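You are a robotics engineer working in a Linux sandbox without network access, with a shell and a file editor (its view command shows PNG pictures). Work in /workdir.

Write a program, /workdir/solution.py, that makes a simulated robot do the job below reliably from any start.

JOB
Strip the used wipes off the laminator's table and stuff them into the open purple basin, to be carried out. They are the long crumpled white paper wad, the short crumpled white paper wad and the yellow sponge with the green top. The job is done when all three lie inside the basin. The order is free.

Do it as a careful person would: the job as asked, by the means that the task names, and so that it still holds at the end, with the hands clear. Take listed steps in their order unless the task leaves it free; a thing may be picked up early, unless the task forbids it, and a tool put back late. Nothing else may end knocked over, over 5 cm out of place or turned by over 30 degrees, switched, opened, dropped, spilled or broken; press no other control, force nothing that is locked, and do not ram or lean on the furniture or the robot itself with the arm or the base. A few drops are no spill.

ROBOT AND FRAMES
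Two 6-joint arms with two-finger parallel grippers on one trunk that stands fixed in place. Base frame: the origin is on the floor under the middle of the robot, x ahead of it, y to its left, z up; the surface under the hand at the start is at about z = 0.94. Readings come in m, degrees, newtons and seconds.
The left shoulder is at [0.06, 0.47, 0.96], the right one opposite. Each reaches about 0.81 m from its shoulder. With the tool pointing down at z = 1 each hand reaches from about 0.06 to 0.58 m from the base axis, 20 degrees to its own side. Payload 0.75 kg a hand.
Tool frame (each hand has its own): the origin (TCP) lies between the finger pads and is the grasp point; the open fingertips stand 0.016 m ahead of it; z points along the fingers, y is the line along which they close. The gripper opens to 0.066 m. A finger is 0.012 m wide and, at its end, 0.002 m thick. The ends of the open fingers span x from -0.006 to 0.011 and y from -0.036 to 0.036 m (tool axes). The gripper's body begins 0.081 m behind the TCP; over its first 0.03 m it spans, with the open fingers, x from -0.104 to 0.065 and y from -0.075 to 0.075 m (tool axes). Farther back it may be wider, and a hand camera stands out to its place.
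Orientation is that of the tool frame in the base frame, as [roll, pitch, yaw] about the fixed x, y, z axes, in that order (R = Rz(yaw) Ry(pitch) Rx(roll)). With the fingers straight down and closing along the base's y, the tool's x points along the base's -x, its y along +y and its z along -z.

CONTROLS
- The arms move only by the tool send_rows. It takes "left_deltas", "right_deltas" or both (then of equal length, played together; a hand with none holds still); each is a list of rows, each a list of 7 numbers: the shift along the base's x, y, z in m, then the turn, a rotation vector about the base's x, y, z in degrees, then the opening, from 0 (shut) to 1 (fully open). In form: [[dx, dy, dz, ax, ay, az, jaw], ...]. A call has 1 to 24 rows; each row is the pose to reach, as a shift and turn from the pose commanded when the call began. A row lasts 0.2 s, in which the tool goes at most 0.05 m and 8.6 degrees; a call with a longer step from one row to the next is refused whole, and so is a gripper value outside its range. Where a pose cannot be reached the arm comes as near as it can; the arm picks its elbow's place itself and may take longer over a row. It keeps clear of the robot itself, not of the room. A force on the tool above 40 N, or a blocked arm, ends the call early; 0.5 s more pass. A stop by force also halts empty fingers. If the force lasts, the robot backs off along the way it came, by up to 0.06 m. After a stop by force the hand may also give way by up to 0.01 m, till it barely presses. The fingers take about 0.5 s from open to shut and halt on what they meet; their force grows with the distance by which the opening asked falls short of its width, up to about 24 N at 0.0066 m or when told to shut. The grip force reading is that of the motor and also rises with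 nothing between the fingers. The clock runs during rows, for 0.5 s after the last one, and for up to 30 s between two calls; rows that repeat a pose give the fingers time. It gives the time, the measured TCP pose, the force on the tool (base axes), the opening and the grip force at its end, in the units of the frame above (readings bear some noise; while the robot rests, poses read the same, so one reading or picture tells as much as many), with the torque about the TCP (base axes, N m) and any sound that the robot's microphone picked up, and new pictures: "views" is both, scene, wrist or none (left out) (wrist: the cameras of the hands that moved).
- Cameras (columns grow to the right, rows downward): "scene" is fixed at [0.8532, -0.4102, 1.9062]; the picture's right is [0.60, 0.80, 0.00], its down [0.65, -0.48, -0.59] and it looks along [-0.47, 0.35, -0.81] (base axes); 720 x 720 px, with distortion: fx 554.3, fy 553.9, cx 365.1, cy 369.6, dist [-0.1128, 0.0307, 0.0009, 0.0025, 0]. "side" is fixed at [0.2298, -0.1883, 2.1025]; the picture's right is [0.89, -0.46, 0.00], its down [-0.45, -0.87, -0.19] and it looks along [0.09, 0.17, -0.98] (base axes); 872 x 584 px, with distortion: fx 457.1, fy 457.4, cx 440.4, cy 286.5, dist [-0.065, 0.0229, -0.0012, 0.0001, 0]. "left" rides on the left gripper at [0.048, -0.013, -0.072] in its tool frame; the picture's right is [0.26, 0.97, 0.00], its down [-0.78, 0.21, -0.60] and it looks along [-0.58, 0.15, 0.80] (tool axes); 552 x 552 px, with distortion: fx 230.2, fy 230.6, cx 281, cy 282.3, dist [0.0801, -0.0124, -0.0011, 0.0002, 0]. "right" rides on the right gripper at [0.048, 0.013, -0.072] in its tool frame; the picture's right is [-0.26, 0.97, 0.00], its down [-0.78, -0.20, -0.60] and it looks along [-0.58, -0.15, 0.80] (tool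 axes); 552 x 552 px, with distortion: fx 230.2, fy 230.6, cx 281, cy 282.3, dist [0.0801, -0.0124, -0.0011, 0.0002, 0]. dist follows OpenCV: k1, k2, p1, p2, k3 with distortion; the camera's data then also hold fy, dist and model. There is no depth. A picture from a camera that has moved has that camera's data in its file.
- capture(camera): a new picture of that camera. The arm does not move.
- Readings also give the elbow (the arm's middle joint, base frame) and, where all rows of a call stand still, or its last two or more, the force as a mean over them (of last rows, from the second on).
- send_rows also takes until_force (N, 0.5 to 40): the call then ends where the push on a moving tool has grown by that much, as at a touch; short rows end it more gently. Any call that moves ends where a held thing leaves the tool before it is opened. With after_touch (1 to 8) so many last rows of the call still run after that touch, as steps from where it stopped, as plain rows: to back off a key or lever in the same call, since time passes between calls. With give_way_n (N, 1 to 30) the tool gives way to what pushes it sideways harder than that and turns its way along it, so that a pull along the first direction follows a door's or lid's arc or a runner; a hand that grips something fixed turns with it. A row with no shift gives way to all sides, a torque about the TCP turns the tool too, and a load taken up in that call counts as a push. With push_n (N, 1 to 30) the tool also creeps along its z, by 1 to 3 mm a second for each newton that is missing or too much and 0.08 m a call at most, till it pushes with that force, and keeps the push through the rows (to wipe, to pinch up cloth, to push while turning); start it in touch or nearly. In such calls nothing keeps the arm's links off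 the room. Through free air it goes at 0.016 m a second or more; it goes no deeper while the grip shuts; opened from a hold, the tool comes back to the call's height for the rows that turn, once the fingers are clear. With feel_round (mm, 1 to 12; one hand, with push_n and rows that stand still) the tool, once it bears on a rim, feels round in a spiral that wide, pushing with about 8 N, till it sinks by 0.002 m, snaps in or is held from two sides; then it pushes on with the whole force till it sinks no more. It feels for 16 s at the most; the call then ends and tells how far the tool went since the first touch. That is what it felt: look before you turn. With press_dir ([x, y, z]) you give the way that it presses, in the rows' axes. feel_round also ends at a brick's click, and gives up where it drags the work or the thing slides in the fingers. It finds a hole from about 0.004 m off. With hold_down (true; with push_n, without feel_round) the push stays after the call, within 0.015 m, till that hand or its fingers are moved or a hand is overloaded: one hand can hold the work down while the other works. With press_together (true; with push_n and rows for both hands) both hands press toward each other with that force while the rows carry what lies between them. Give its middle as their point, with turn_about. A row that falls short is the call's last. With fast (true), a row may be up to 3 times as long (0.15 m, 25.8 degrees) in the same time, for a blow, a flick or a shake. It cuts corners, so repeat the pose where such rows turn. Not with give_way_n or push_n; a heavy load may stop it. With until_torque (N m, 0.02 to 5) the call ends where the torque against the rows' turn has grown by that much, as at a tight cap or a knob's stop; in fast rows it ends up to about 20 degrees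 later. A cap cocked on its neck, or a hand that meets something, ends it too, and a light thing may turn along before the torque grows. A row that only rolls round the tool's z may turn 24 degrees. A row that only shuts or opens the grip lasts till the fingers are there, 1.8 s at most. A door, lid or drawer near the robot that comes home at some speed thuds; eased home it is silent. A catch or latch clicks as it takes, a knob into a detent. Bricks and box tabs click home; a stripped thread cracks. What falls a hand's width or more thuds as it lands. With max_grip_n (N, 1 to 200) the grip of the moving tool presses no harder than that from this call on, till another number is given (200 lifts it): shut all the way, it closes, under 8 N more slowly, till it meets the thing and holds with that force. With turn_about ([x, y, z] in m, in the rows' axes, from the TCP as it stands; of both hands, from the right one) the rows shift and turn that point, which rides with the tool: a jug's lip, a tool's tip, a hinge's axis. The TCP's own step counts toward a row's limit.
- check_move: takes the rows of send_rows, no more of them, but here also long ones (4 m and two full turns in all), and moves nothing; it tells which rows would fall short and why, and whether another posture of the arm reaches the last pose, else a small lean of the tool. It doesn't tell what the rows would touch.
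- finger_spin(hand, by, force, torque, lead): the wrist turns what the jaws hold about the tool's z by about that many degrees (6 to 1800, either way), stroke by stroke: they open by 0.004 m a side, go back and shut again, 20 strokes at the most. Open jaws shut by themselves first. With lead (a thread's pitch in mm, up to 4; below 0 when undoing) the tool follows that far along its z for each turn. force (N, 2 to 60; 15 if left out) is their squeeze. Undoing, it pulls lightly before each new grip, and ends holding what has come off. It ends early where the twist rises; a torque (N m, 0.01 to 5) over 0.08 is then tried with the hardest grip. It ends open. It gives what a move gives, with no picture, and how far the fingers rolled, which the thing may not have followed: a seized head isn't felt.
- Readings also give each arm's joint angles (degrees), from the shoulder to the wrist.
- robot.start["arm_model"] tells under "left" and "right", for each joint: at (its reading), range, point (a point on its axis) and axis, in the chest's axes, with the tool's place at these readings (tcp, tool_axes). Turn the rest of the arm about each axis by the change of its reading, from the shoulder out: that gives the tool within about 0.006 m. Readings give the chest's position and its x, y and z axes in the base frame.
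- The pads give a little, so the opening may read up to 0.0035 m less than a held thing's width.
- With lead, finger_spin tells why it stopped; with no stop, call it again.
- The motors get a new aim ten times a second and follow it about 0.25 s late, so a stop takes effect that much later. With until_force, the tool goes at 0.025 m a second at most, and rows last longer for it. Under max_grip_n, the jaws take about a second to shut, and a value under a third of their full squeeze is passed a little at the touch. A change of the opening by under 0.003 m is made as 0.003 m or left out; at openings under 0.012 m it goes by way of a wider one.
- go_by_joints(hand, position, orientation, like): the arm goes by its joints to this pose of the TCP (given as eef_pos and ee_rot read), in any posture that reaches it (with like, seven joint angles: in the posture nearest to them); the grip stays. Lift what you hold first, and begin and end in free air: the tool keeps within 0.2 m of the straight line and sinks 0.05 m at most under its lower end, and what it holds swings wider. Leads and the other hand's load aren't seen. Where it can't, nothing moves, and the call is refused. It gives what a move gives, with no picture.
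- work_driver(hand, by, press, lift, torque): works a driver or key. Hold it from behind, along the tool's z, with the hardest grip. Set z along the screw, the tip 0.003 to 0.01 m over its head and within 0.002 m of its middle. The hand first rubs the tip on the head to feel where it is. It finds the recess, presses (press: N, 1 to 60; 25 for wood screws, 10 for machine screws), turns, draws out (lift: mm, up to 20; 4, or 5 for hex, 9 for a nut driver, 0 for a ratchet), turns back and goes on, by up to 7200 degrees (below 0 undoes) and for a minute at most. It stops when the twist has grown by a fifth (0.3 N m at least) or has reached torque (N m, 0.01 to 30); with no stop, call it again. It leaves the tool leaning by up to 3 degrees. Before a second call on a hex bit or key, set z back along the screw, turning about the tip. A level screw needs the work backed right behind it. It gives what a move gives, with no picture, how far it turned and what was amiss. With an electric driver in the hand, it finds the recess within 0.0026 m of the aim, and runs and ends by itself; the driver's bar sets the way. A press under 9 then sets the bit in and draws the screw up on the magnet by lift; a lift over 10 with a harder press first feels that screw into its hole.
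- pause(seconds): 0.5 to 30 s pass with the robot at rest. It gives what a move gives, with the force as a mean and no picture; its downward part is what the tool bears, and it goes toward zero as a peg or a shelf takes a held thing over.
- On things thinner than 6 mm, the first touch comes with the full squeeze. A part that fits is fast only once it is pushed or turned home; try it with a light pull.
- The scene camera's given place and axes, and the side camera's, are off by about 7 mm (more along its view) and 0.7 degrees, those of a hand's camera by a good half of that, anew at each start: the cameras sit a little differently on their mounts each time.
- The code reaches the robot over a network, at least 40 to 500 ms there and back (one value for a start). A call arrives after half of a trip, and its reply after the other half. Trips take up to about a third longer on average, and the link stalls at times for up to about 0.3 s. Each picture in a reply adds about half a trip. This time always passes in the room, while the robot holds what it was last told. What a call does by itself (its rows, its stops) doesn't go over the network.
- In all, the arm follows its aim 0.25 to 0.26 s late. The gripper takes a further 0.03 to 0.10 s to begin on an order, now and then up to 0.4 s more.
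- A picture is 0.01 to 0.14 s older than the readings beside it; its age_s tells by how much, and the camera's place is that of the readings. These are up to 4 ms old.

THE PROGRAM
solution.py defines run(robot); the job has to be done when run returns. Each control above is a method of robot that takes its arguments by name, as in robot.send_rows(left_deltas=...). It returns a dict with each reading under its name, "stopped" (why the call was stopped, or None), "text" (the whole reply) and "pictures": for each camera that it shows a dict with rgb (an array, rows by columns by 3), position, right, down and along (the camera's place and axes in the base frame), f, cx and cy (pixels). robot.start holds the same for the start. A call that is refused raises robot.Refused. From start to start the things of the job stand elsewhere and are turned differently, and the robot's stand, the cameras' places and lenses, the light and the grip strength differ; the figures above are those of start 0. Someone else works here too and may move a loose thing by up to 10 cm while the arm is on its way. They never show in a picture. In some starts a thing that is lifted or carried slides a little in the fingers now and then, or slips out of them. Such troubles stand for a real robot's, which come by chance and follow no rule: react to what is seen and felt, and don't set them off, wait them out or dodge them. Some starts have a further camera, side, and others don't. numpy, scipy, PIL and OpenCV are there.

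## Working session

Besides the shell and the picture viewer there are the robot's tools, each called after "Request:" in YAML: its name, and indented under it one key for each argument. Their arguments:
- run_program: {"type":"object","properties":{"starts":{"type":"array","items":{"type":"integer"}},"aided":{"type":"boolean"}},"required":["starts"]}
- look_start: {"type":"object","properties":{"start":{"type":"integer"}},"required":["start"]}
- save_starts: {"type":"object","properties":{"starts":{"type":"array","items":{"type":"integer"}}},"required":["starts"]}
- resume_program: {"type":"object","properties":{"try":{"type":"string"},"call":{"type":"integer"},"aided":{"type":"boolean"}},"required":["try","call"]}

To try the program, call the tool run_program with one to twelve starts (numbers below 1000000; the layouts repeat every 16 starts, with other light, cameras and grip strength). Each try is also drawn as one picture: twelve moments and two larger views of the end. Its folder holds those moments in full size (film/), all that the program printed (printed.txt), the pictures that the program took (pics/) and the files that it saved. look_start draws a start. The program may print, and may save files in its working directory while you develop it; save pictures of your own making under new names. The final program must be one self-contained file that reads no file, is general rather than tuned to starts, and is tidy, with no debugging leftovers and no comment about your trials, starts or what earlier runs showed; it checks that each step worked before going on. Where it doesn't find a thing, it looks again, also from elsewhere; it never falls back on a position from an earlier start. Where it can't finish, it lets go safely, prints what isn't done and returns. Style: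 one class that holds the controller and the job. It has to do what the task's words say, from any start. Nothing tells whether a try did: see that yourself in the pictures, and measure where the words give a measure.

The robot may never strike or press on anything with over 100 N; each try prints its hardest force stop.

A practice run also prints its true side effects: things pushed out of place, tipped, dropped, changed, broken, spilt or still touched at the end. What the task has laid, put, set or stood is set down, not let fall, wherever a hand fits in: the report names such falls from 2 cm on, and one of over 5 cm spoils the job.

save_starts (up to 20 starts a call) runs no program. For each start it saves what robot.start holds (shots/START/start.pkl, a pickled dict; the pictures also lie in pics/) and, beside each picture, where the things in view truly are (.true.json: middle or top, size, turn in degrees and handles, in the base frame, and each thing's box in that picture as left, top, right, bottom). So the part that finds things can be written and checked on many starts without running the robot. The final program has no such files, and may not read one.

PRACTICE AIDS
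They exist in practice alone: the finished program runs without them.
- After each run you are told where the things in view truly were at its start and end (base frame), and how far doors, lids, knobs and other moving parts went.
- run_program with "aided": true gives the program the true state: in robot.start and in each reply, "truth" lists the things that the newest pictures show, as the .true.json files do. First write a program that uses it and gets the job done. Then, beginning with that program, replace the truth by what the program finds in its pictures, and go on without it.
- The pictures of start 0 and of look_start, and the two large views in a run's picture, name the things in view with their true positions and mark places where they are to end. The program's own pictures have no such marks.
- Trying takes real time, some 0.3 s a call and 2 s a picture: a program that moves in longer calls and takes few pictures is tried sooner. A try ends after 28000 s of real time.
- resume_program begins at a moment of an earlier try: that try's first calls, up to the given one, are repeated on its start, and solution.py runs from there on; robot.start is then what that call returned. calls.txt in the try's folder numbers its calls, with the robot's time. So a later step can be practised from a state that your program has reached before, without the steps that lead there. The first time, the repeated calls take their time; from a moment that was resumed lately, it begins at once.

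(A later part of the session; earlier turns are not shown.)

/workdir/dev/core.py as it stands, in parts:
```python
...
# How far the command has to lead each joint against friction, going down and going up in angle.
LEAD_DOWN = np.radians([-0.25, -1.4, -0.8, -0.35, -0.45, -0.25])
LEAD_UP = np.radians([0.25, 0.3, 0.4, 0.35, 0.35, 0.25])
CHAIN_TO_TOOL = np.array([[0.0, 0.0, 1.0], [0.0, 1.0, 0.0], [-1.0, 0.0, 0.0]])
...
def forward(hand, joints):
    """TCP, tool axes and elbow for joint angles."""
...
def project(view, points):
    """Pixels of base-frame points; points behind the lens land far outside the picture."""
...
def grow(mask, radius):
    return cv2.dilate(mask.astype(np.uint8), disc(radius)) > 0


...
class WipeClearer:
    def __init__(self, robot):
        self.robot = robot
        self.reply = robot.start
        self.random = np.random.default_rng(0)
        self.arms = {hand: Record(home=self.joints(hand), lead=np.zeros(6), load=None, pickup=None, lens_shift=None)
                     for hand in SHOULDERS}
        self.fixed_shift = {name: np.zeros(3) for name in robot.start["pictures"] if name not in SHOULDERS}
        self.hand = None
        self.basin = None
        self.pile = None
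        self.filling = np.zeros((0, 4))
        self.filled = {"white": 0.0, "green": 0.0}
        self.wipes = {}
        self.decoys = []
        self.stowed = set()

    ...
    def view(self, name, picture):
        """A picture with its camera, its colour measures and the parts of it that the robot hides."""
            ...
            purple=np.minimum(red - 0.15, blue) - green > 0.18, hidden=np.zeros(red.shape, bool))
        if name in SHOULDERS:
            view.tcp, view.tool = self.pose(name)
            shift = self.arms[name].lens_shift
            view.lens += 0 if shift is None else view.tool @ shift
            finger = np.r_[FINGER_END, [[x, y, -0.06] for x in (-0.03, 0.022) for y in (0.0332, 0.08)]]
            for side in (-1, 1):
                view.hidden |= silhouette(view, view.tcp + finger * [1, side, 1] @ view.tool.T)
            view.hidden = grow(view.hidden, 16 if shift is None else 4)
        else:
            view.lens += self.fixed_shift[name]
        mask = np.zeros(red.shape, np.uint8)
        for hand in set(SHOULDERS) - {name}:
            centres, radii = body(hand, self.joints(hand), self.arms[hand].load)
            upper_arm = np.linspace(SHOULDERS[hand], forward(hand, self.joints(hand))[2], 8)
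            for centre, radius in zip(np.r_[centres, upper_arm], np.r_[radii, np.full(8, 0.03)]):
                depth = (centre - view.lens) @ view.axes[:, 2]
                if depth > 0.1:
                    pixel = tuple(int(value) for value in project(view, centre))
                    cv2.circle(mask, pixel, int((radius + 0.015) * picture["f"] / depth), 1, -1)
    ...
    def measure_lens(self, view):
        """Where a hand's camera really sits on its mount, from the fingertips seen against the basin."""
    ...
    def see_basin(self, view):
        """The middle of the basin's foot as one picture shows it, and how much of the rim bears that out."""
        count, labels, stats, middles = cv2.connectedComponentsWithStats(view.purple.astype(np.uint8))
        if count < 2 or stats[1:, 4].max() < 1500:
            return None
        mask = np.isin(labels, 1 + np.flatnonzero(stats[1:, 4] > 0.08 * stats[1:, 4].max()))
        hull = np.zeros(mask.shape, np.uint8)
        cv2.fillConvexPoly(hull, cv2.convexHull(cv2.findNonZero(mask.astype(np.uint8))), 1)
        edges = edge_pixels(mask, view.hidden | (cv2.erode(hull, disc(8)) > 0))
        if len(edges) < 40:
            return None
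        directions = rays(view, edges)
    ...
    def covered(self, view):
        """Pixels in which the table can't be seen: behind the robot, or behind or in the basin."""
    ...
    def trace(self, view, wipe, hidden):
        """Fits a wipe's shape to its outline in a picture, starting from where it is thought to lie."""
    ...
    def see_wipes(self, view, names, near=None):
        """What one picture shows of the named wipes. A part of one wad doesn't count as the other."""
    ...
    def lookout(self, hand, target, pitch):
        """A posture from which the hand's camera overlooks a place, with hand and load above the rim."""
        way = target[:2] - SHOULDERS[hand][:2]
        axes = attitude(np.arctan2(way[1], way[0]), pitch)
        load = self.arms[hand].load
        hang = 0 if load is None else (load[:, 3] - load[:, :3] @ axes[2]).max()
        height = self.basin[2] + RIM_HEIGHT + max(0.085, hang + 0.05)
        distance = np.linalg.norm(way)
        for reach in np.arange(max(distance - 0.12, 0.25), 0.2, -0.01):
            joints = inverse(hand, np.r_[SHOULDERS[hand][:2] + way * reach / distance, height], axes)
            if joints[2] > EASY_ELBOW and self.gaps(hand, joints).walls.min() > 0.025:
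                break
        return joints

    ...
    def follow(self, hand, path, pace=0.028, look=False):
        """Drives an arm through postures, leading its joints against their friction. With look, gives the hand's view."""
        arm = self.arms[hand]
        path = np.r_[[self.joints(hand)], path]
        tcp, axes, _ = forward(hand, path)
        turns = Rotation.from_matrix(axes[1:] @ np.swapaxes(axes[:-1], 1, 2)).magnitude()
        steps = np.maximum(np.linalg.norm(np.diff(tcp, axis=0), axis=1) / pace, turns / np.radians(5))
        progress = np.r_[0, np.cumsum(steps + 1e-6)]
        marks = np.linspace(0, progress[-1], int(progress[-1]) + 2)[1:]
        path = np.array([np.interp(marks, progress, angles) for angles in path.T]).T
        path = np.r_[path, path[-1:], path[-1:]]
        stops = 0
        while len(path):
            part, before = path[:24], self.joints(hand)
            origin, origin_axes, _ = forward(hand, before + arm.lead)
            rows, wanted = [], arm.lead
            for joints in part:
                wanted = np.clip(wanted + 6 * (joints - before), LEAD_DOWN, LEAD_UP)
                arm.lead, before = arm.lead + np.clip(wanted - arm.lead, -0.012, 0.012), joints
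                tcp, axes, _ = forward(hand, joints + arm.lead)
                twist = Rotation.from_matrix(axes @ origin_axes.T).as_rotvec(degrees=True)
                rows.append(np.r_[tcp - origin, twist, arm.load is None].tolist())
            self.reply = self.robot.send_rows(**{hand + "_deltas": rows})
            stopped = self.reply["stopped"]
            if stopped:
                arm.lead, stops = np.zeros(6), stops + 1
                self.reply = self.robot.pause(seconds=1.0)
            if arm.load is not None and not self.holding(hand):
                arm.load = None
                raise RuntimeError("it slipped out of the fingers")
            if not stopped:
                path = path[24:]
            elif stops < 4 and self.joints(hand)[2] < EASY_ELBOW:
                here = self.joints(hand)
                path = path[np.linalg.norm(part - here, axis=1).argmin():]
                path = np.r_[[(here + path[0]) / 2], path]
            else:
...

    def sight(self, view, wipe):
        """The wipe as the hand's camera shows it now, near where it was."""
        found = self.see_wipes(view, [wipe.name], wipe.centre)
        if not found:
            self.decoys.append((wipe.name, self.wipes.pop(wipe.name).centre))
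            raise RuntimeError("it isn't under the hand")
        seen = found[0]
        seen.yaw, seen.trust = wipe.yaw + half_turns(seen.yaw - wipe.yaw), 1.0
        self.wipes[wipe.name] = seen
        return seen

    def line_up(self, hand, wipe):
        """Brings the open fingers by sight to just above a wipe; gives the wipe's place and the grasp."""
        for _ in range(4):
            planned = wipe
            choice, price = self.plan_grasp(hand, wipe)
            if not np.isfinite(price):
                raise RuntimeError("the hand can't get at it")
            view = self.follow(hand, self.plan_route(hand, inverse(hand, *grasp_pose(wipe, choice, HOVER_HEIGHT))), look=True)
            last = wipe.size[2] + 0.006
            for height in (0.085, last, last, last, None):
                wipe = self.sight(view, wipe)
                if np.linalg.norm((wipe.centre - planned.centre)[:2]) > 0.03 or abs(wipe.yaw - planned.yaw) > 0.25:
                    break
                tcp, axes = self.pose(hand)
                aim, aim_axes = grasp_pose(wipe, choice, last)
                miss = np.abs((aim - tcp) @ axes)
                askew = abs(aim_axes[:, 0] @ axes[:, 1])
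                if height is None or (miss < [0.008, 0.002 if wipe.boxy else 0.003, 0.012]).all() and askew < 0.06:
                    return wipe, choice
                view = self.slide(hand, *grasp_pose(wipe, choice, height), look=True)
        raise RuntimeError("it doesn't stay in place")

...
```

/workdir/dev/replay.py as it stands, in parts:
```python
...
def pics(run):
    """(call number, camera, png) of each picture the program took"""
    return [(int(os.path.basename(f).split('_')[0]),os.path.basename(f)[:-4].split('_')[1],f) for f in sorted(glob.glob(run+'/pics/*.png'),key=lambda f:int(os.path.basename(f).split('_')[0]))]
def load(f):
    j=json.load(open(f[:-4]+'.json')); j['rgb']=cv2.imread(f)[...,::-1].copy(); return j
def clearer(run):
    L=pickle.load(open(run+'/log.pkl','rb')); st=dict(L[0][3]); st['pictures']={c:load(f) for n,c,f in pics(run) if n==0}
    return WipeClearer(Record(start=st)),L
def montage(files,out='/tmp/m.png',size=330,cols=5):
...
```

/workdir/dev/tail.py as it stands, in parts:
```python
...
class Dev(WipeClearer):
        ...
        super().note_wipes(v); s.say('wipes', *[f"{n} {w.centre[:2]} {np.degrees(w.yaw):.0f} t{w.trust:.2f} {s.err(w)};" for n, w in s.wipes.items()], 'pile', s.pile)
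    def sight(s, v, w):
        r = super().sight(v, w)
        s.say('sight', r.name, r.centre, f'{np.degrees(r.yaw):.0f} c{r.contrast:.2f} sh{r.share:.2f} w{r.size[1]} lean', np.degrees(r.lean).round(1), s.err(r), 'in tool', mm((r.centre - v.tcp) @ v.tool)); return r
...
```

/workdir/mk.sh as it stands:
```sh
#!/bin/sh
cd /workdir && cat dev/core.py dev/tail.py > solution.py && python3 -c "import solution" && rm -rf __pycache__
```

View /tmp/m.png

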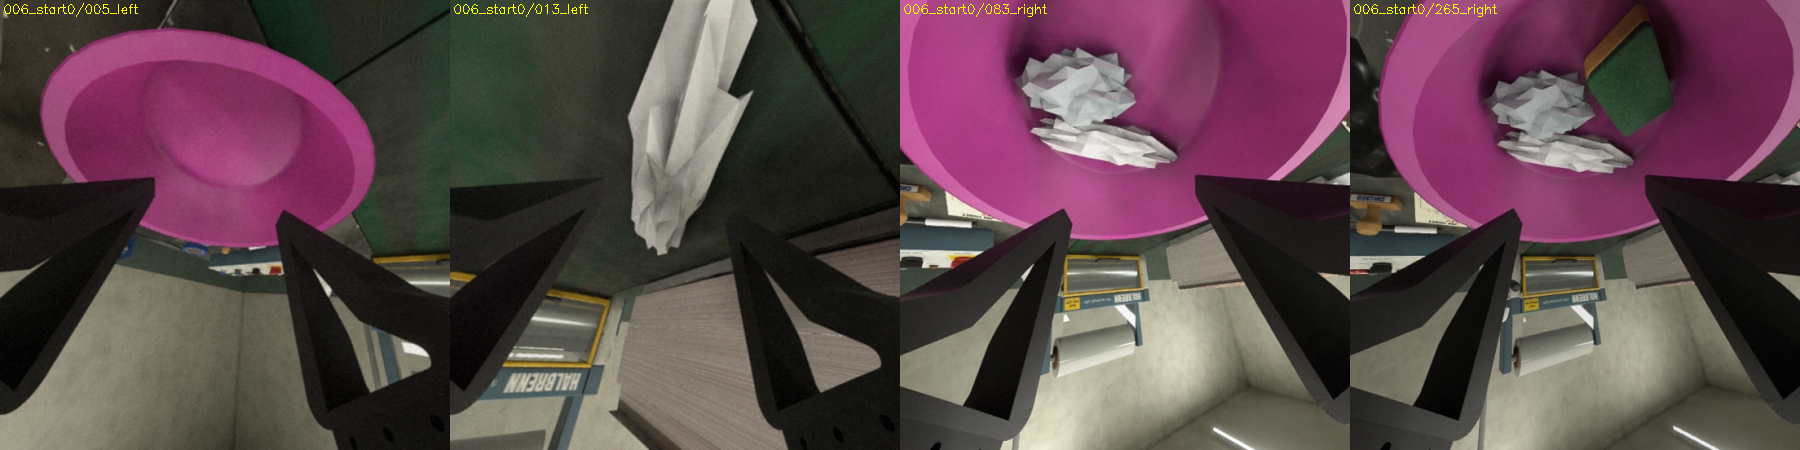

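```bash
cd /workdir && cat >> dev/replay.py <<'EOF'
def calls(run):
    """for each picture file: the log's readings at that time and the newest truth"""
    L=pickle.load(open(run+'/log.pkl','rb')); P=[p for p in pics(run) if p[0]>0]; out=[]; last=L[0][3]; i=0; other=dict(last)
    for n,name,k,r in L[1:]:
        if name=='capture':
            assert P[i][1]==k['camera']; out.append(Record(n=n,cam=k['camera'],file=P[i][2],reply=last,truth=r.get('truth'))); i+=1
        else: last=r
    return out
EOF
python3 - <<'EOF'
import sys; sys.path.insert(0,'dev')
from replay import *
import core
w,L=clearer('runs/006_start0'); C=calls('runs/006_start0'); c=[c for c in C if c.n==69][0]
w.reply=c.reply; w.basin=np.array([.489,-.045,.934]); w.arms['right'].lens_shift=np.array([1.6,-1.9,6.3])/1000
v=w.view('right',load(c.file)); of=core.fit
def f(e,s,n):
    r=of(e,s,n); print(r,len(e(r[0])),np.percentile(e(r[0]*0),[5,25,50,75,95]),np.percentile(e(r[0]),[5,25,50,75,95])); return r
core.fit=f; print(w.see_basin(v))
im=load(c.file)['rgb'][...,::-1].copy(); im[v.hidden]//=2; im[v.purple]=im[v.purple]//2+[0,100,0]
a=np.linspace(0,6.28,200)
for p in project(v,np.array([.485,-.053,.94])+np.c_[.174*np.cos(a),.174*np.sin(a),a*0+.126]): cv2.circle(im,tuple(np.clip(p,-999,999).astype(int).tolist()),1,(0,255,255),-1)
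cv2.imwrite('/tmp/m.png',im)
EOF
```

```text
None
```

View /tmp/m.png

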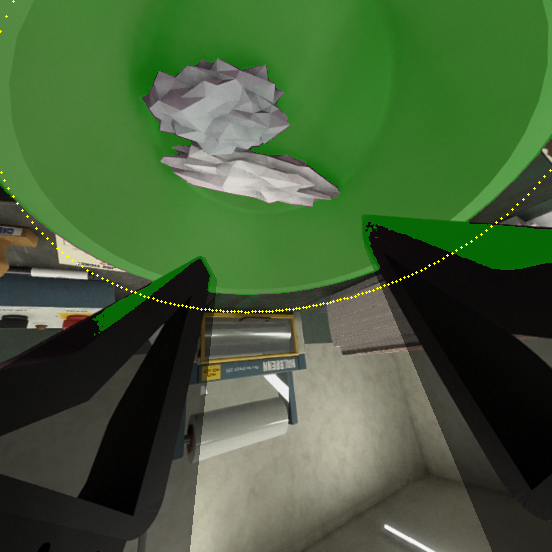

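```bash
cd /workdir && python3 - <<'EOF'
s=open('dev/core.py').read()
def rep(a,b):
    global s
    assert s.count(a)==1,(s.count(a),a); s=s.replace(a,b)
rep('''            view.hidden = grow(view.hidden, 16 if shift is None else 4)
''','''            view.hidden = grow(view.hidden, 16 if shift is None else 4)
            if view.purple.any():  # The dark fingers mirror the basin's colour.
                view.purple &= ~grow(view.hidden, 12) | (red > np.median(red[view.purple]) - 0.6)
''')
rep('''        count, labels, stats, middles = cv2.connectedComponentsWithStats(view.purple.astype(np.uint8))
        if count < 2 or stats[1:, 4].max() < 1500:''','''        count, labels, stats, _ = cv2.connectedComponentsWithStats((view.purple & ~view.hidden).astype(np.uint8))
        if count < 2 or stats[1:, 4].max() < 1500:''')
rep('''max(0.085, hang + 0.05)''','''max(0.095, hang + 0.05)''')
rep('''max(distance - 0.12, 0.25)''','''max(distance - 0.145, 0.25)''')
rep('''LEAD_DOWN = np.radians([-0.25, -1.4, -0.8, -0.35, -0.45, -0.25])
LEAD_UP = np.radians([0.25, 0.3, 0.4, 0.35, 0.35, 0.25])''','''LEAD_DOWN = np.radians([-0.45, -1.8, -1.2, -0.5, -0.55, -0.5])
LEAD_UP = np.radians([0.45, 0.4, 0.2, 0.5, 0.65, 0.5])''')
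rep('''        marks = np.linspace(0, progress[-1], int(progress[-1]) + 2)[1:]
        path = np.array([np.interp(marks, progress, angles) for angles in path.T]).T
        path = np.r_[path, path[-1:], path[-1:]]
''','''        strides = np.r_[0.5, np.ones(int(progress[-1])), 0.55, 0.25, 0.1, 0]
        path = np.array([np.interp(np.cumsum(strides) / strides.sum() * progress[-1], progress, angles) for angles in path.T]).T
''')
rep('''            origin, origin_axes, _ = forward(hand, before + arm.lead)
            rows, wanted = [], arm.lead
            for joints in part:
                wanted = np.clip(wanted + 6 * (joints - before), LEAD_DOWN, LEAD_UP)
                arm.lead, before = arm.lead + np.clip(wanted - arm.lead, -0.012, 0.012), joints
                tcp, axes, _ = forward(hand, joints + arm.lead)
''','''            lead = wanted = np.clip(arm.aim - before, LEAD_DOWN - 0.012, LEAD_UP + 0.012)
            origin, origin_axes, _ = forward(hand, before + lead)
            rows = []
            for joints in part:
                change = 6 * (joints - before)
                wanted = np.clip(wanted + change, np.minimum(LEAD_DOWN, wanted + np.abs(change)), np.maximum(LEAD_UP, wanted - np.abs(change)))
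                lead = lead + np.clip(wanted - lead, -0.012, 0.012)
                arm.aim, before = joints + lead, joints
                tcp, axes, _ = forward(hand, arm.aim)
''')
rep('''                arm.lead, stops = np.zeros(6), stops + 1
                self.reply = self.robot.pause(seconds=1.0)
''','''                self.reply = self.robot.pause(seconds=1.0)
                arm.aim, stops = self.joints(hand), stops + 1
''')
rep('lead=np.zeros(6), load=None','aim=self.joints(hand), load=None')
rep('''        found = self.see_wipes(view, [wipe.name], wipe.centre)
        if not found:
''','''        found = self.see_wipes(view, [wipe.name], wipe.centre)
        if not found and close:
            found = [seen for seen in [self.trace(view, wipe, self.covered(view))] if seen is not None and seen.share > 0.75]
        if not found:
''')
rep('def sight(self, view, wipe):','def sight(self, view, wipe, close):')
rep('wipe = self.sight(view, wipe)','wipe = self.sight(view, wipe, wipe is not planned)')
open('dev/core.py','w').write(s)
t=open('dev/tail.py').read()
t=t.replace('def sight(s, v, w):','def sight(s, v, w, *a):').replace('super().sight(v, w)','super().sight(v, w, *a)')
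open('dev/tail.py','w').write(t)
EOF
./mk.sh; python3 - <<'EOF'
import sys; sys.path.insert(0,'dev')
from replay import *
w,L=clearer('runs/006_start0'); C=calls('runs/006_start0')
for n in (4,17,68,73,77):
    c=[c for c in C if c.n==n][0]; h=c.cam
    w.reply=c.reply; w.basin=np.array([.489,-.045,.934]); w.arms[h].lens_shift=None
    sh=w.measure_lens(w.view(h,load(c.file))); w.arms[h].lens_shift=sh
    v=w.view(h,load(c.file)); b=w.see_basin(v); print(n,h,sh*1000,b.foot,np.degrees(b.lean),b.weight)
EOF
```

```text
4 left [4.062 5.479 0.773] [ 0.488 -0.044  0.936] [ 0.421 -1.228] 1.5
17 left [4.266 5.937 0.818] [ 0.488 -0.044  0.936] [ 0.382 -1.258] 1.5
68 right [ 0.617 -0.884  3.176] [ 0.483 -0.066  0.931] [ 0.588 -3.022] 0.618523223426559
73 right [ 0.662 -0.356  2.912] [ 0.483 -0.065  0.931] [ 0.54 -3.08] 0.6265330205430171
77 right [ 0.828 -1.316  3.091] [ 0.483 -0.066  0.931] [ 0.53  -3.054] 0.6309298921835909
```

Request:
run_program:
  starts: [4,5,3]
  aided: true

```text
start 4: the program ran to its end; ended at 195 s after 101 calls; force stops 0; side effects: sponge is still touched; picture: runs/007_start4/film.png
truly, at the start (base frame, m): crumpled paper wad middle [0.461, 0.337, 0.961], turned 125.0 degrees; purple plastic basin middle [0.535, -0.003, 1.003], turned -90.0 degrees; crumpled paper wad middle [0.703, 0.357, 0.962], turned -92.0 degrees; sponge middle [0.423, -0.383, 0.956]; paper slip middle [0.409, 0.638, 0.94], its own corners [[0.404, 0.658, 0.94], [0.404, 0.618, 0.94], [0.415, 0.618, 0.94], [0.415, 0.658, 0.94]], 100% lying open; emergency stop middle [0.432, 0.799, 0.969], slid to 0.0 (shut 0.0, open 0.007); black foam pad middle [0.675, -0.49, 0.951]
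truly, at the end (base frame, m): crumpled paper wad middle [0.492, -0.063, 0.965], turned 130.0 degrees; purple plastic basin middle [0.535, -0.003, 1.003], turned -90.0 degrees; crumpled paper wad middle [0.554, -0.005, 0.966], turned -71.0 degrees; sponge middle [0.294, -0.465, 1.138]; paper slip middle [0.409, 0.638, 0.94], its own corners [[0.404, 0.658, 0.94], [0.404, 0.618, 0.94], [0.415, 0.618, 0.94], [0.415, 0.658, 0.94]], 100% lying open; black foam pad middle [0.675, -0.49, 0.951]
truly, parts that move: emergency stop slides from 0 (shut) to 7 (open) mm: 0 at the start, 0 to 0 on the way, 0 at the end; conveyor belt slides from -3 (shut) to 3 (open) mm: 0 at the start, 0 to 0 on the way, 0 at the end
The long wad isn't in yet: it slipped out of the fingers
All three wipes lie in the basin.

start 5: the program ran to its end; ended at 132 s after 77 calls; force stops 0; side effects: none; picture: runs/007_start5/film.png
truly, at the start (base frame, m): crumpled paper wad middle [0.38, 0.183, 0.961], turned 9.0 degrees; purple plastic basin middle [0.535, -0.053, 1.003], turned -90.0 degrees; crumpled paper wad middle [0.75, 0.33, 0.962], turned -164.0 degrees; sponge middle [0.477, -0.399, 0.956]; paper slip middle [0.409, 0.588, 0.94], its own corners [[0.404, 0.608, 0.94], [0.404, 0.568, 0.94], [0.415, 0.568, 0.94], [0.415, 0.608, 0.94]], 100% lying open; speed knob middle [0.436, 0.816, 0.95], turned to 0.0 degrees (shut -135.0, open 135.0); black foam pad middle [0.675, -0.54, 0.951]; flattened black plastic bag middle [0.672, -0.35, 0.943], its own corners [[0.557, -0.267, 0.94], [0.587, -0.46, 0.948], [0.788, -0.433, 0.94], [0.758, -0.24, 0.948]], 97% lying open
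truly, at the end (base frame, m): crumpled paper wad middle [0.608, -0.044, 0.965], turned -62.0 degrees; purple plastic basin middle [0.535, -0.053, 1.003], turned -90.0 degrees; crumpled paper wad middle [0.513, -0.067, 0.966], turned 142.0 degrees; sponge middle [0.512, -0.071, 1.003]; paper slip middle [0.409, 0.588, 0.94], its own corners [[0.404, 0.608, 0.94], [0.404, 0.568, 0.94], [0.415, 0.568, 0.94], [0.415, 0.608, 0.94]], 100% lying open; black foam pad middle [0.675, -0.54, 0.951]
truly, parts that move: speed knob turns from -135 (shut) to 135 (open) degrees: 0 at the start, 0 to 0 on the way, 0 at the end; conveyor belt slides from -3 (shut) to 3 (open) mm: 0 at the start, 0 to 0 on the way, 0 at the end
All three wipes lie in the basin.

start 3: the program ran to its end; ended at 128 s after 81 calls; force stops 0; side effects: none; picture: runs/007_start3/film.png
truly, at the start (base frame, m): crumpled paper wad middle [0.414, 0.244, 0.961], turned -32.0 degrees; purple plastic basin middle [0.485, -0.053, 1.003], turned -90.0 degrees; crumpled paper wad middle [0.656, 0.301, 0.962], turned 115.0 degrees; sponge middle [0.341, -0.359, 0.956]; paper slip middle [0.359, 0.588, 0.94], its own corners [[0.354, 0.608, 0.94], [0.354, 0.568, 0.94], [0.365, 0.568, 0.94], [0.365, 0.608, 0.94]], 100% lying open; emergency stop middle [0.382, 0.749, 0.969], slid to 0.0 (shut 0.0, open 0.007); black foam pad middle [0.625, -0.54, 0.951]; flattened black plastic bag middle [0.622, -0.35, 0.943], its own corners [[0.507, -0.267, 0.94], [0.537, -0.46, 0.948], [0.738, -0.433, 0.94], [0.708, -0.24, 0.948]], 97% lying open; printed sheet middle [0.678, 0.637, 1.161], its own corners [[0.425, 0.83, 1.162], [0.412, 0.461, 1.161], [0.931, 0.443, 1.161], [0.944,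 0.812, 1.162]], 100% lying open; speed knob middle [0.386, 0.816, 0.95], turned to 0.0 degrees (shut -135.0, open 135.0); printed sheet middle [0.676, 0.648, 1.162], its own corners [[0.421, 0.84, 1.163], [0.411, 0.47, 1.162], [0.931, 0.456, 1.162], [0.941, 0.826, 1.163]], 100% lying open; printed sheet middle [0.68, 0.64, 1.161], its own corners [[0.429, 0.837, 1.161], [0.412, 0.467, 1.16], [0.931, 0.444, 1.16], [0.948, 0.814, 1.161]], 100% lying open; printed sheet middle [0.677, 0.648, 1.161], its own corners [[0.421, 0.839, 1.161], [0.413, 0.469, 1.16], [0.933, 0.458, 1.16], [0.941, 0.828, 1.161]], 100% lying open; printed sheet middle [0.68, 0.642, 1.162], its own corners [[0.421, 0.829, 1.163], [0.419, 0.459, 1.162], [0.939, 0.456, 1.162], [0.941, 0.826, 1.163]], 100% lying open; stack of printed sheets middle [0.678, 0.648, 1.144], turned -91.0 degrees; printed sheet middle [0.686, 0.645, 1.162], its own corners [[0.436, 0.844, 1.162], [0.417, 0.474, 1.161], [0.936, 0.447, 1.161], [0.955, 0.817, 1.162]], 100% lying open
truly, at the end (base frame, m): crumpled paper wad middle [0.467, -0.123, 0.965], turned -49.0 degrees; purple plastic basin middle [0.485, -0.053, 1.003], turned -90.0 degrees; crumpled paper wad middle [0.522, -0.043, 0.966], turned 107.0 degrees; sponge middle [0.454, -0.018, 0.978]; paper slip middle [0.359, 0.588, 0.94], its own corners [[0.354, 0.608, 0.94], [0.354, 0.568, 0.94], [0.365, 0.568, 0.94], [0.365, 0.608, 0.94]], 100% lying open; emergency stop middle [0.382, 0.749, 0.969], slid to 0.0 (shut 0.0, open 0.007); black foam pad middle [0.625, -0.54, 0.951]; flattened black plastic bag middle [0.622, -0.35, 0.943], its own corners [[0.507, -0.267, 0.94], [0.537, -0.46, 0.948], [0.738, -0.433, 0.94], [0.708, -0.24, 0.948]], 97% lying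 open; speed knob middle [0.386, 0.816, 0.95], turned to 0.0 degrees (shut -135.0, open 135.0); printed sheet middle [0.678, 0.637, 1.161], its own corners [[0.425, 0.83, 1.162], [0.412, 0.461, 1.161], [0.931, 0.443, 1.161], [0.944, 0.812, 1.162]], 100% lying open; printed sheet middle [0.676, 0.648, 1.162], its own corners [[0.421, 0.84, 1.163], [0.411, 0.47, 1.162], [0.931, 0.456, 1.162], [0.941, 0.826, 1.163]], 100% lying open; printed sheet middle [0.68, 0.642, 1.162], its own corners [[0.421, 0.829, 1.163], [0.419, 0.459, 1.162], [0.939, 0.456, 1.162], [0.941, 0.826, 1.163]], 100% lying open; stack of printed sheets middle [0.678, 0.648, 1.144], turned -91.0 degrees; printed sheet middle [0.686, 0.645, 1.162], its own corners [[0.436, 0.844, 1.162], [0.417, 0.474, 1.161], [0.936, 0.447, 1.161], [0.955, 0.817, 1.162]], 100% lying open; printed sheet middle [0.684, 0.651, 1.161], its own corners [[0.425, 0.836, 1.162], [0.423, 0.466, 1.161], [0.943, 0.465, 1.161], [0.945, 0.835, 1.162]], 100% lying open; waste paper pad middle [0.649, 0.608, 0.942], turned -91.0 degrees
truly, parts that move: emergency stop slides from 0 (shut) to 7 (open) mm: 0 at the start, 0 to 0 on the way, 0 at the end; speed knob turns from -135 (shut) to 135 (open) degrees: 0 at the start, 0 to 0 on the way, 0 at the end; conveyor belt slides from -3 (shut) to 3 (open) mm: -0 at the start, -0 to -0 on the way, 0 at the end
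All three wipes lie in the basin.
```

```bash
cd /workdir && grep -v "  move" runs/007_start4/dbg.txt | cut -c1-210; grep -h "  move" runs/007_start[45]/dbg.txt | awk '{$1="";print}' | cut -c1-120 | head -32; python3 - <<'EOF'
import sys; sys.path.insert(0,'dev')
from replay import *
C=calls('runs/007_start4'); r=[c.file for c in C if c.cam=='right']; l=[c.file for c in C if c.cam=='left']
montage(l[2:10]+r[-10:],size=300,cols=6)
EOF
```

```text
[  0   0.0] ===== long wad
[  2   0.0] basin scene [ 0.523 -0.007  0.945] lean [ 0. -0.] w 1.20 err [-12  -4   5]
[  2   0.0] basin side [ 0.538 -0.009  0.948] lean [-0. -0.] w 1.50 err [ 3 -6  8]
[  2   0.0] wipes short wad [0.46  0.329] 128 t1.53 err [-1 -8  7] 3; long wad [0.703 0.353] 88 t1.33 err [ 0 -4  7] 0; sponge [ 0.42 -0.39] 159 t0.92 err [-3 -7  7] 0; pile [0.38 0.51]
[  4   8.1] lens left [ 7.1 -4.2 -6.5]
[  5   8.1] basin left [0.536 0.009 0.934] lean [ 0.6 -2.7] w 1.50 err [ 1 12 -6]
[  5   8.1] filled {'white': 0, 'green': 0} 0
[  7  14.2] sight long wad [0.697 0.351 0.956] 93 c1.20 sh0.98 w0.054 lean [-0. -0.] err [-6 -6 -6] 5 in tool [ -3 -17 193]
[  9  17.4] sight long wad [0.698 0.351 0.956] 95 c1.05 sh1.00 w0.054 lean [-0.  0.] err [-5 -6 -6] 7 in tool [ -5   3 117]
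[ 11  20.2] sight long wad [0.7   0.354 0.956] 96 c0.84 sh0.98 w0.054 lean [-0.  0.] err [-3 -3 -6] 8 in tool [-1  2 76]
[ 11  20.2] grasp left 6 [184.  17.  28.]
[ 13  23.8] before jaws long wad true [0.703, 0.357, 0.962] yaw -92.0 tilt 0 [0.94, 0.985] in tool [-4  5 15] model  basin [0.535, -0.003] -90.0
[ 14  26.3] jaws 0 0.0417 9.3
[ 15  26.3] after jaws long wad true [0.703, 0.356, 0.961] yaw -80.0 tilt 1 [0.938, 0.984] in tool [-1  0 17] model  basin [0.535, -0.003] -90.0
[ 16  29.1] STOP stopped in row 5 (left hand): the held thing left the tool; the commanded pose is now the measured one [-6.8, 0.3, -1.6] [-0.4, 0.2, 0.1]
[ 17  30.9] PRINT The long wad isn't in yet: it slipped out of the fingers
[ 18  30.9] before jaws long wad true [0.705, 0.358, 0.962] yaw -78.0 tilt 0 [0.94, 0.985] in tool [-11  11  45] model  basin [0.535, -0.003] -90.0
[ 19  33.5] jaws 1 0.066 0.1
[ 20  33.5] after jaws long wad true [0.705, 0.358, 0.962] yaw -78.0 tilt 0 [0.94, 0.985] in tool [-11  11  44] model  basin [0.535, -0.003] -90.0
[ 23  41.1] basin left [0.537 0.008 0.934] lean [ 0.5 -2.8] w 1.50 err [ 2 11 -6]
[ 23  41.1] filled {'white': 0, 'green': 0} 0
[ 23  41.1] stowed set()
[ 23  41.1] ===== long wad
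[ 25  41.1] wipes short wad [0.452 0.334] 128 t1.53 err [-9 -3 -6] 3; sponge [ 0.414 -0.394] 159 t0.92 err [ -9 -11  -6] 0; long wad [0.699 0.359] 103 t1.44 err [-6  1 -6] 1; pile [0.38 0.51]
[ 27  49.6] sight long wad [0.699 0.354 0.956] 107 c1.19 sh0.95 w0.054 lean [-0. -0.] err [-6 -4 -6] 5 in tool [-12  -8 182]
[ 29  52.7] sight long wad [0.701 0.355 0.956] 109 c1.06 sh0.97 w0.054 lean [-0. -0.] err [-4 -3 -6] 7 in tool [-10   3 113]
[ 31  55.3] sight long wad [0.705 0.351 0.956] 108 c0.80 sh0.97 w0.054 lean [-0. -0.] err [ 0 -7 -6] 6 in tool [-15  -2  78]
[ 31  55.3] grasp left 9 [184.  21.  22.]
[ 33  59.2] before jaws long wad true [0.705, 0.358, 0.962] yaw -78.0 tilt 0 [0.94, 0.985] in tool [ 1  5 13] model  basin [0.535, -0.003] -90.0
[ 34  62.1] jaws 0 0.0406 12.6
[ 35  62.1] after jaws long wad true [0.702, 0.349, 0.96] yaw -62.0 tilt 7 [0.934, 0.986] in tool [-5 -3 14] model  basin [0.535, -0.003] -90.0
[ 38  70.2] basin left [0.537 0.008 0.935] lean [ 0.5 -2.9] w 1.21 err [ 2 11 -5]
[ 39  70.2] gate long wad true [0.432, 0.096, 1.154] yaw -45.0 tilt 17 [1.107, 1.202] in tool [-4 -8 14] model [-2 -1 19] basin [0.535, -0.003] -90.0
[ 39  70.2] release o 0.0368 low 13 mid 30 hand 38 load 13
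[ 41  76.9] before jaws long wad true [0.547, -0.002, 0.994] yaw -73.0 tilt 16 [0.942, 1.045] in tool [-10  -8  12] model  basin [0.535, -0.003] -90.0
[ 42  79.2] jaws 1 0.0658 0.1
[ 43  79.2] after jaws long wad true [0.554, -0.004, 0.966] yaw -71.0 tilt 0 [0.944, 0.989] in tool [  2 -16  38] model  basin [0.535, -0.003] -90.0
[ 46  85.8] basin left [0.537 0.008 0.934] lean [ 0.6 -2.7] w 1.50 err [ 2 11 -6]
[ 46  85.8] filled {'white': 99, 'green': 0} 33
[ 46  85.8] stowed {'long wad'}
[ 46  85.8] ===== short wad
[ 48  85.8] wipes short wad [0.452 0.334] 128 t1.54 err [-9 -3 -6] 3; sponge [ 0.418 -0.391] 158 t0.85 err [-5 -8 -4] -0; pile [0.38 0.51]
[ 50  93.6] sight short wad [0.453 0.333 0.955] 130 c1.29 sh0.98 w0.06 lean [0. 0.] err [-8 -4 -6] 5 in tool [ -7  -1 158]
[ 52  96.5] sight short wad [0.455 0.336 0.955] 130 c1.31 sh0.99 w0.06 lean [0. 0.] err [-6 -1 -6] 5 in tool [-3  9 94]
[ 54  99.2] sight short wad [0.457 0.337 0.955] 130 c1.27 sh0.98 w0.06 lean [0. 0.] err [-4  0 -6] 5 in tool [-9  3 56]
[ 54  99.2] grasp left 6 [180.  19.   0.]
[ 56 102.8] before jaws short wad true [0.457, 0.328, 0.961] yaw 126.0 tilt 0 [0.94, 0.982] in tool [-14   0   3] model  basin [0.535, -0.003] -90.0
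[ 57 105.7] jaws 0 0.0471 11.1
[ 58 105.7] after jaws short wad true [0.457, 0.326, 0.961] yaw 127.0 tilt 1 [0.94, 0.982] in tool [-13  -1   3] model  basin [0.535, -0.003] -90.0
[ 61 113.1] basin left [0.537 0.009 0.934] lean [ 0.7 -2.6] w 1.46 err [ 2 12 -6]
[ 62 113.1] gate short wad true [0.436, 0.094, 1.159] yaw 134.0 tilt 12 [1.125, 1.192] in tool [-15  -5  -1] model [-3  6  6] basin [0.535, -0.003] -90.0
[ 62 113.1] release o 0.0439 low 25 mid 49 hand 28 load 31
[ 64 119.8] before jaws short wad true [0.492, -0.058, 1.012] yaw 117.0 tilt 38 [0.952, 1.072] in tool [-12  -5   7] model  basin [0.535, -0.003] -90.0
[ 65 122.2] jaws 1 0.066 0.0
[ 66 122.2] after jaws short wad true [0.492, -0.063, 0.965] yaw 130.0 tilt 0 [0.944, 0.986] in tool [20  6 38] model  basin [0.535, -0.003] -90.0
[ 69 129.3] basin left [0.537 0.008 0.934] lean [ 0.6 -2.6] w 1.50 err [ 2 11 -6]
[ 69 129.3] filled {'white': 159, 'green': 0} 53
[ 69 129.3] stowed {'short wad', 'long wad'}
[ 69 129.3] ===== sponge
[ 71 129.3] wipes sponge [ 0.42  -0.392] 159 t0.90 err [-3 -9 -3] 0; pile [0.38 0.51]
[ 74 142.2] lens right [-2.2  1.  -1.3]
[ 75 142.2] basin right [ 0.534 -0.005  0.936] lean [2.1 1.3] w 1.49 err [-1 -2 -4]
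[ 75 142.2] filled {'white': 172, 'green': 0} 54
[ 77 148.2] sight sponge [ 0.43  -0.389  0.969] 158 c0.68 sh0.95 w0.06 lean [-0.1 -2.7] err [ 7 -6 13] -0 in tool [-14  12 149]
[ 79 151.1] sight sponge [ 0.444 -0.393  0.969] 158 c0.66 sh0.90 w0.06 lean [-2.7 -9. ] err [ 21 -10  13] -1 in tool [-18   1 104]
[ 81 153.9] sight sponge [ 0.428 -0.385  0.96 ] 158 c0.64 sh0.88 w0.06 lean [ 0.3 -3.1] err [ 5 -2  4] -0 in tool [17  2 51]
[ 83 156.4] sight sponge [ 0.408 -0.369  0.988] 163 c0.49 sh0.69 w0.032 lean [-5.3  7.5] err [-15  14  32] 4 in tool [12  5 20]
[ 85 159.2] sight sponge [ 0.422 -0.382  0.964] 158 c0.47 sh1.00 w0.06 lean [ 0.6 -1.2] err [-1  1  8] -0 in tool [-16  -8  66]
[ 85 159.2] grasp right 3 [180.  19.   0.]
[ 87 163.0] before jaws sponge true [0.423, -0.386, 0.956] yaw 156.29735404903377 tilt None None in tool [-1  0 18] model  basin [0.535, -0.003] -90.0
[ 88 166.8] jaws 0 0.0274 12.1
[ 89 166.8] after jaws sponge true [0.423, -0.387, 0.957] yaw 157.16634582208246 tilt None None in tool [-2 -1 16] model  basin [0.535, -0.003] -90.0
[ 92 174.6] basin right [ 0.535 -0.005  0.936] lean [2.3 1. ] w 1.42 err [ 0 -2 -4]
[ 93 174.6] gate sponge true [0.435, -0.095, 1.141] yaw -134.49297093908524 tilt None None in tool [-3  0 18] model [-1  3  9] basin [0.535, -0.003] -90.0
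[ 93 174.6] release o 0.0225 low 47 mid 62 hand 36 load 63
[ 95 180.9] before jaws sponge true [0.532, 0.023, 1.012] yaw -109.65382405805332 tilt None None in tool [-4 -6 16] model  basin [0.535, -0.003] -90.0
[ 96 183.2] jaws 1 0.0655 0.1
[ 97 183.2] after jaws sponge true [0.531, 0.023, 1.002] yaw -109.04662429763583 tilt None None in tool [ 3 -4 22] model  basin [0.535, -0.003] -90.0
[100 189.9] basin right [ 0.534 -0.005  0.936] lean [2.1 1.3] w 1.50 err [-1 -2 -4]
[100 189.9] filled {'white': 119, 'green': 332} 121
[100 189.9] stowed {'short wad', 'long wad', 'sponge'}
[101 195.2] PRINT All three wipes lie in the basin.
[101 195.2] cpu 18
 4 8.1] move left [0.416 0.105 1.168] off [ 0 -4 0] [-0.3 0.3 -0.2 0. -0.5 -0. ] el 45 F 20
 7 14.2] move left [0.617 0.405 1.125] off [ 4 2 -1] [ 0.6 0.8 -0.9 -1.1 0.1 0.5] el 41 F 28
 9 17.4] move left [0.637 0.378 1.052] off [ 1 -2 -5] [-0.1 0.6 -0.1 -0.3 -0.1 0.2] el 42 F 9
 11 20.2] move left [0.66 0.369 1.019] off [ 2 -2 -3] [-0. 0.7 -0.5 -0.3 -0. 0.4] el 49 F 25
 12 23.8] move left [0.69 0.362 0.971] off [ 1 -1 -2] [ 0. 0.4 -0.5 -0.4 0.2 0.4] el 43 F 26
 21 36.2] move left [0.651 0.382 1.03 ] off [0 2 5] [ 0.3 -0.1 -0.7 -0.1 0.8 0.5] el 48 F 16
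 23 41.1] move left [0.432 0.109 1.161] off [0 0 6] [-1. 1.5 -3.8 2.5 3.3 -1. ] el 45 F 6
 27 49.6] move left [0.618 0.405 1.112] off [1 1 2] [ 0.1 -0.4 0.4 -0. -0.8 0.1] el 40 F 17
 29 52.7] move left [0.642 0.38 1.05 ] off [-1 -2 -5] [-0.7 -0.1 0.9 1.5 -0.6 -1. ] el 41 F 7
 31 55.3] move left [0.664 0.377 1.019] off [ 1 1 -1] [-0. -0. 0.2 0.4 -0.4 -0.6] el 43 F 26
 32 59.2] move left [0.694 0.357 0.972] off [ 0 -5 2] [-0.6 -0.7 1.3 0.5 -1.5 -0.1] el 36 F 26
 36 65.0] move left [0.672 0.37 0.998] off [-3 1 -7] [-0. -0.2 1.3 0.4 -0.1 0.2] el 37 F 29
 38 70.2] move left [0.43 0.108 1.164] off [-3 -1 0] [-1.1 0.7 -1.5 1.9 2. -1.1] el 40 F 10
 40 76.9] move left [0.546 0.014 1.002] off [3 0 2] [-0.2 0.4 -0.8 1.7 0.2 -0.8] el 39 F 15
 44 81.9] move left [0.52 0.026 1.026] off [-5 -2 -7] [-0.9 0.5 0.1 1.5 0.9 -1. ] el 39 F 27
 46 85.8] move left [0.43 0.11 1.155] off [-3 0 -1] [-0.4 0.7 -1.4 0.5 2.1 -0.8] el 42 F 28
 50 93.6] move left [0.415 0.377 1.103] off [-2 0 4] [-0.5 -0.8 0.2 0.8 -0.2 -0.4] el 44 F 16
 52 96.5] move left [0.426 0.355 1.043] off [-3 -6 -1] [-1.1 -0.3 0.4 0.3 -0.2 -1.2] el 83 F 7
 54 99.2] move left [0.438 0.354 1.005] off [-1 1 -1] [-0.1 -0.1 0.3 0.4 0. -0.5] el 90 F 5
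 55 102.8] move left [0.448 0.339 0.96 ] off [-4 -3 1] [-0.9 -0.5 0.4 0.9 0.1 -0.6] el 93 F 14
 59 108.5] move left [0.441 0.353 0.998] off [-3 2 4] [-0.3 -0.8 0. 1.4 0.6 -1.3] el 93 F 8
 61 113.1] move left [0.43 0.106 1.151] off [-3 -3 -4] [-0.9 0.9 -0.9 1.3 1.3 -0.8] el 45 F 27
 63 119.8] move left [ 0.492 -0.045 1.005] off [ 2 -1 -2] [-0.2 0.4 -0.6 0.8 -0.5 -0.4] el 40 F 6
 67 125.0] move left [ 0.486 -0.013 1.019] off [-2 -1 -9] [-0.2 0.6 0. 0.8 0.5 -1. ] el 41 F 28
 69 129.3] move left [0.427 0.108 1.151] off [-6 -1 -5] [-0.9 0.6 -0.5 0.8 1.9 -0.7] el 43 F 4
 72 137.3] move left [0.292 0.467 1.163] off [-8 -3 5] [-0.6 -1.1 -0.1 -0.1 1.3 -0.2] el 45 F 14
 74 142.2] move right [ 0.426 -0.096 1.156] off [-1 5 1] [ 0.3 0.1 -0.1 0.5 -0.8 -0.3] el 44 F 14
 77 148.2] move right [ 0.368 -0.376 1.105] off [-2 -3 3] [ 0.1 -0.4 -0.2 -0.8 0.8 0.5] el 44 F 14
 79 151.1] move right [ 0.397 -0.376 1.062] off [-1 0 -1] [ 0.2 -0.3 0.5 -0.1 -0.4 -0.1] el 89 F 8
 81 153.9] move right [ 0.427 -0.387 1.014] off [ 0 0 -1] [-0. -0. 0.3 -0.1 -0.3 -0.1] el 93 F 7
 83 156.4] move right [ 0.41 -0.376 1.01 ] off [-1 2 4] [ 0.8 -0.4 -0.1 -0.9 0.3 0.9] el 96 F 14
 85 159.2] move right [ 0.389 -0.364 1.022] off [-6 2 1] [ 0.7 -0.6 0.3 -0. 0.9 0.1] el 99 F 10
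```

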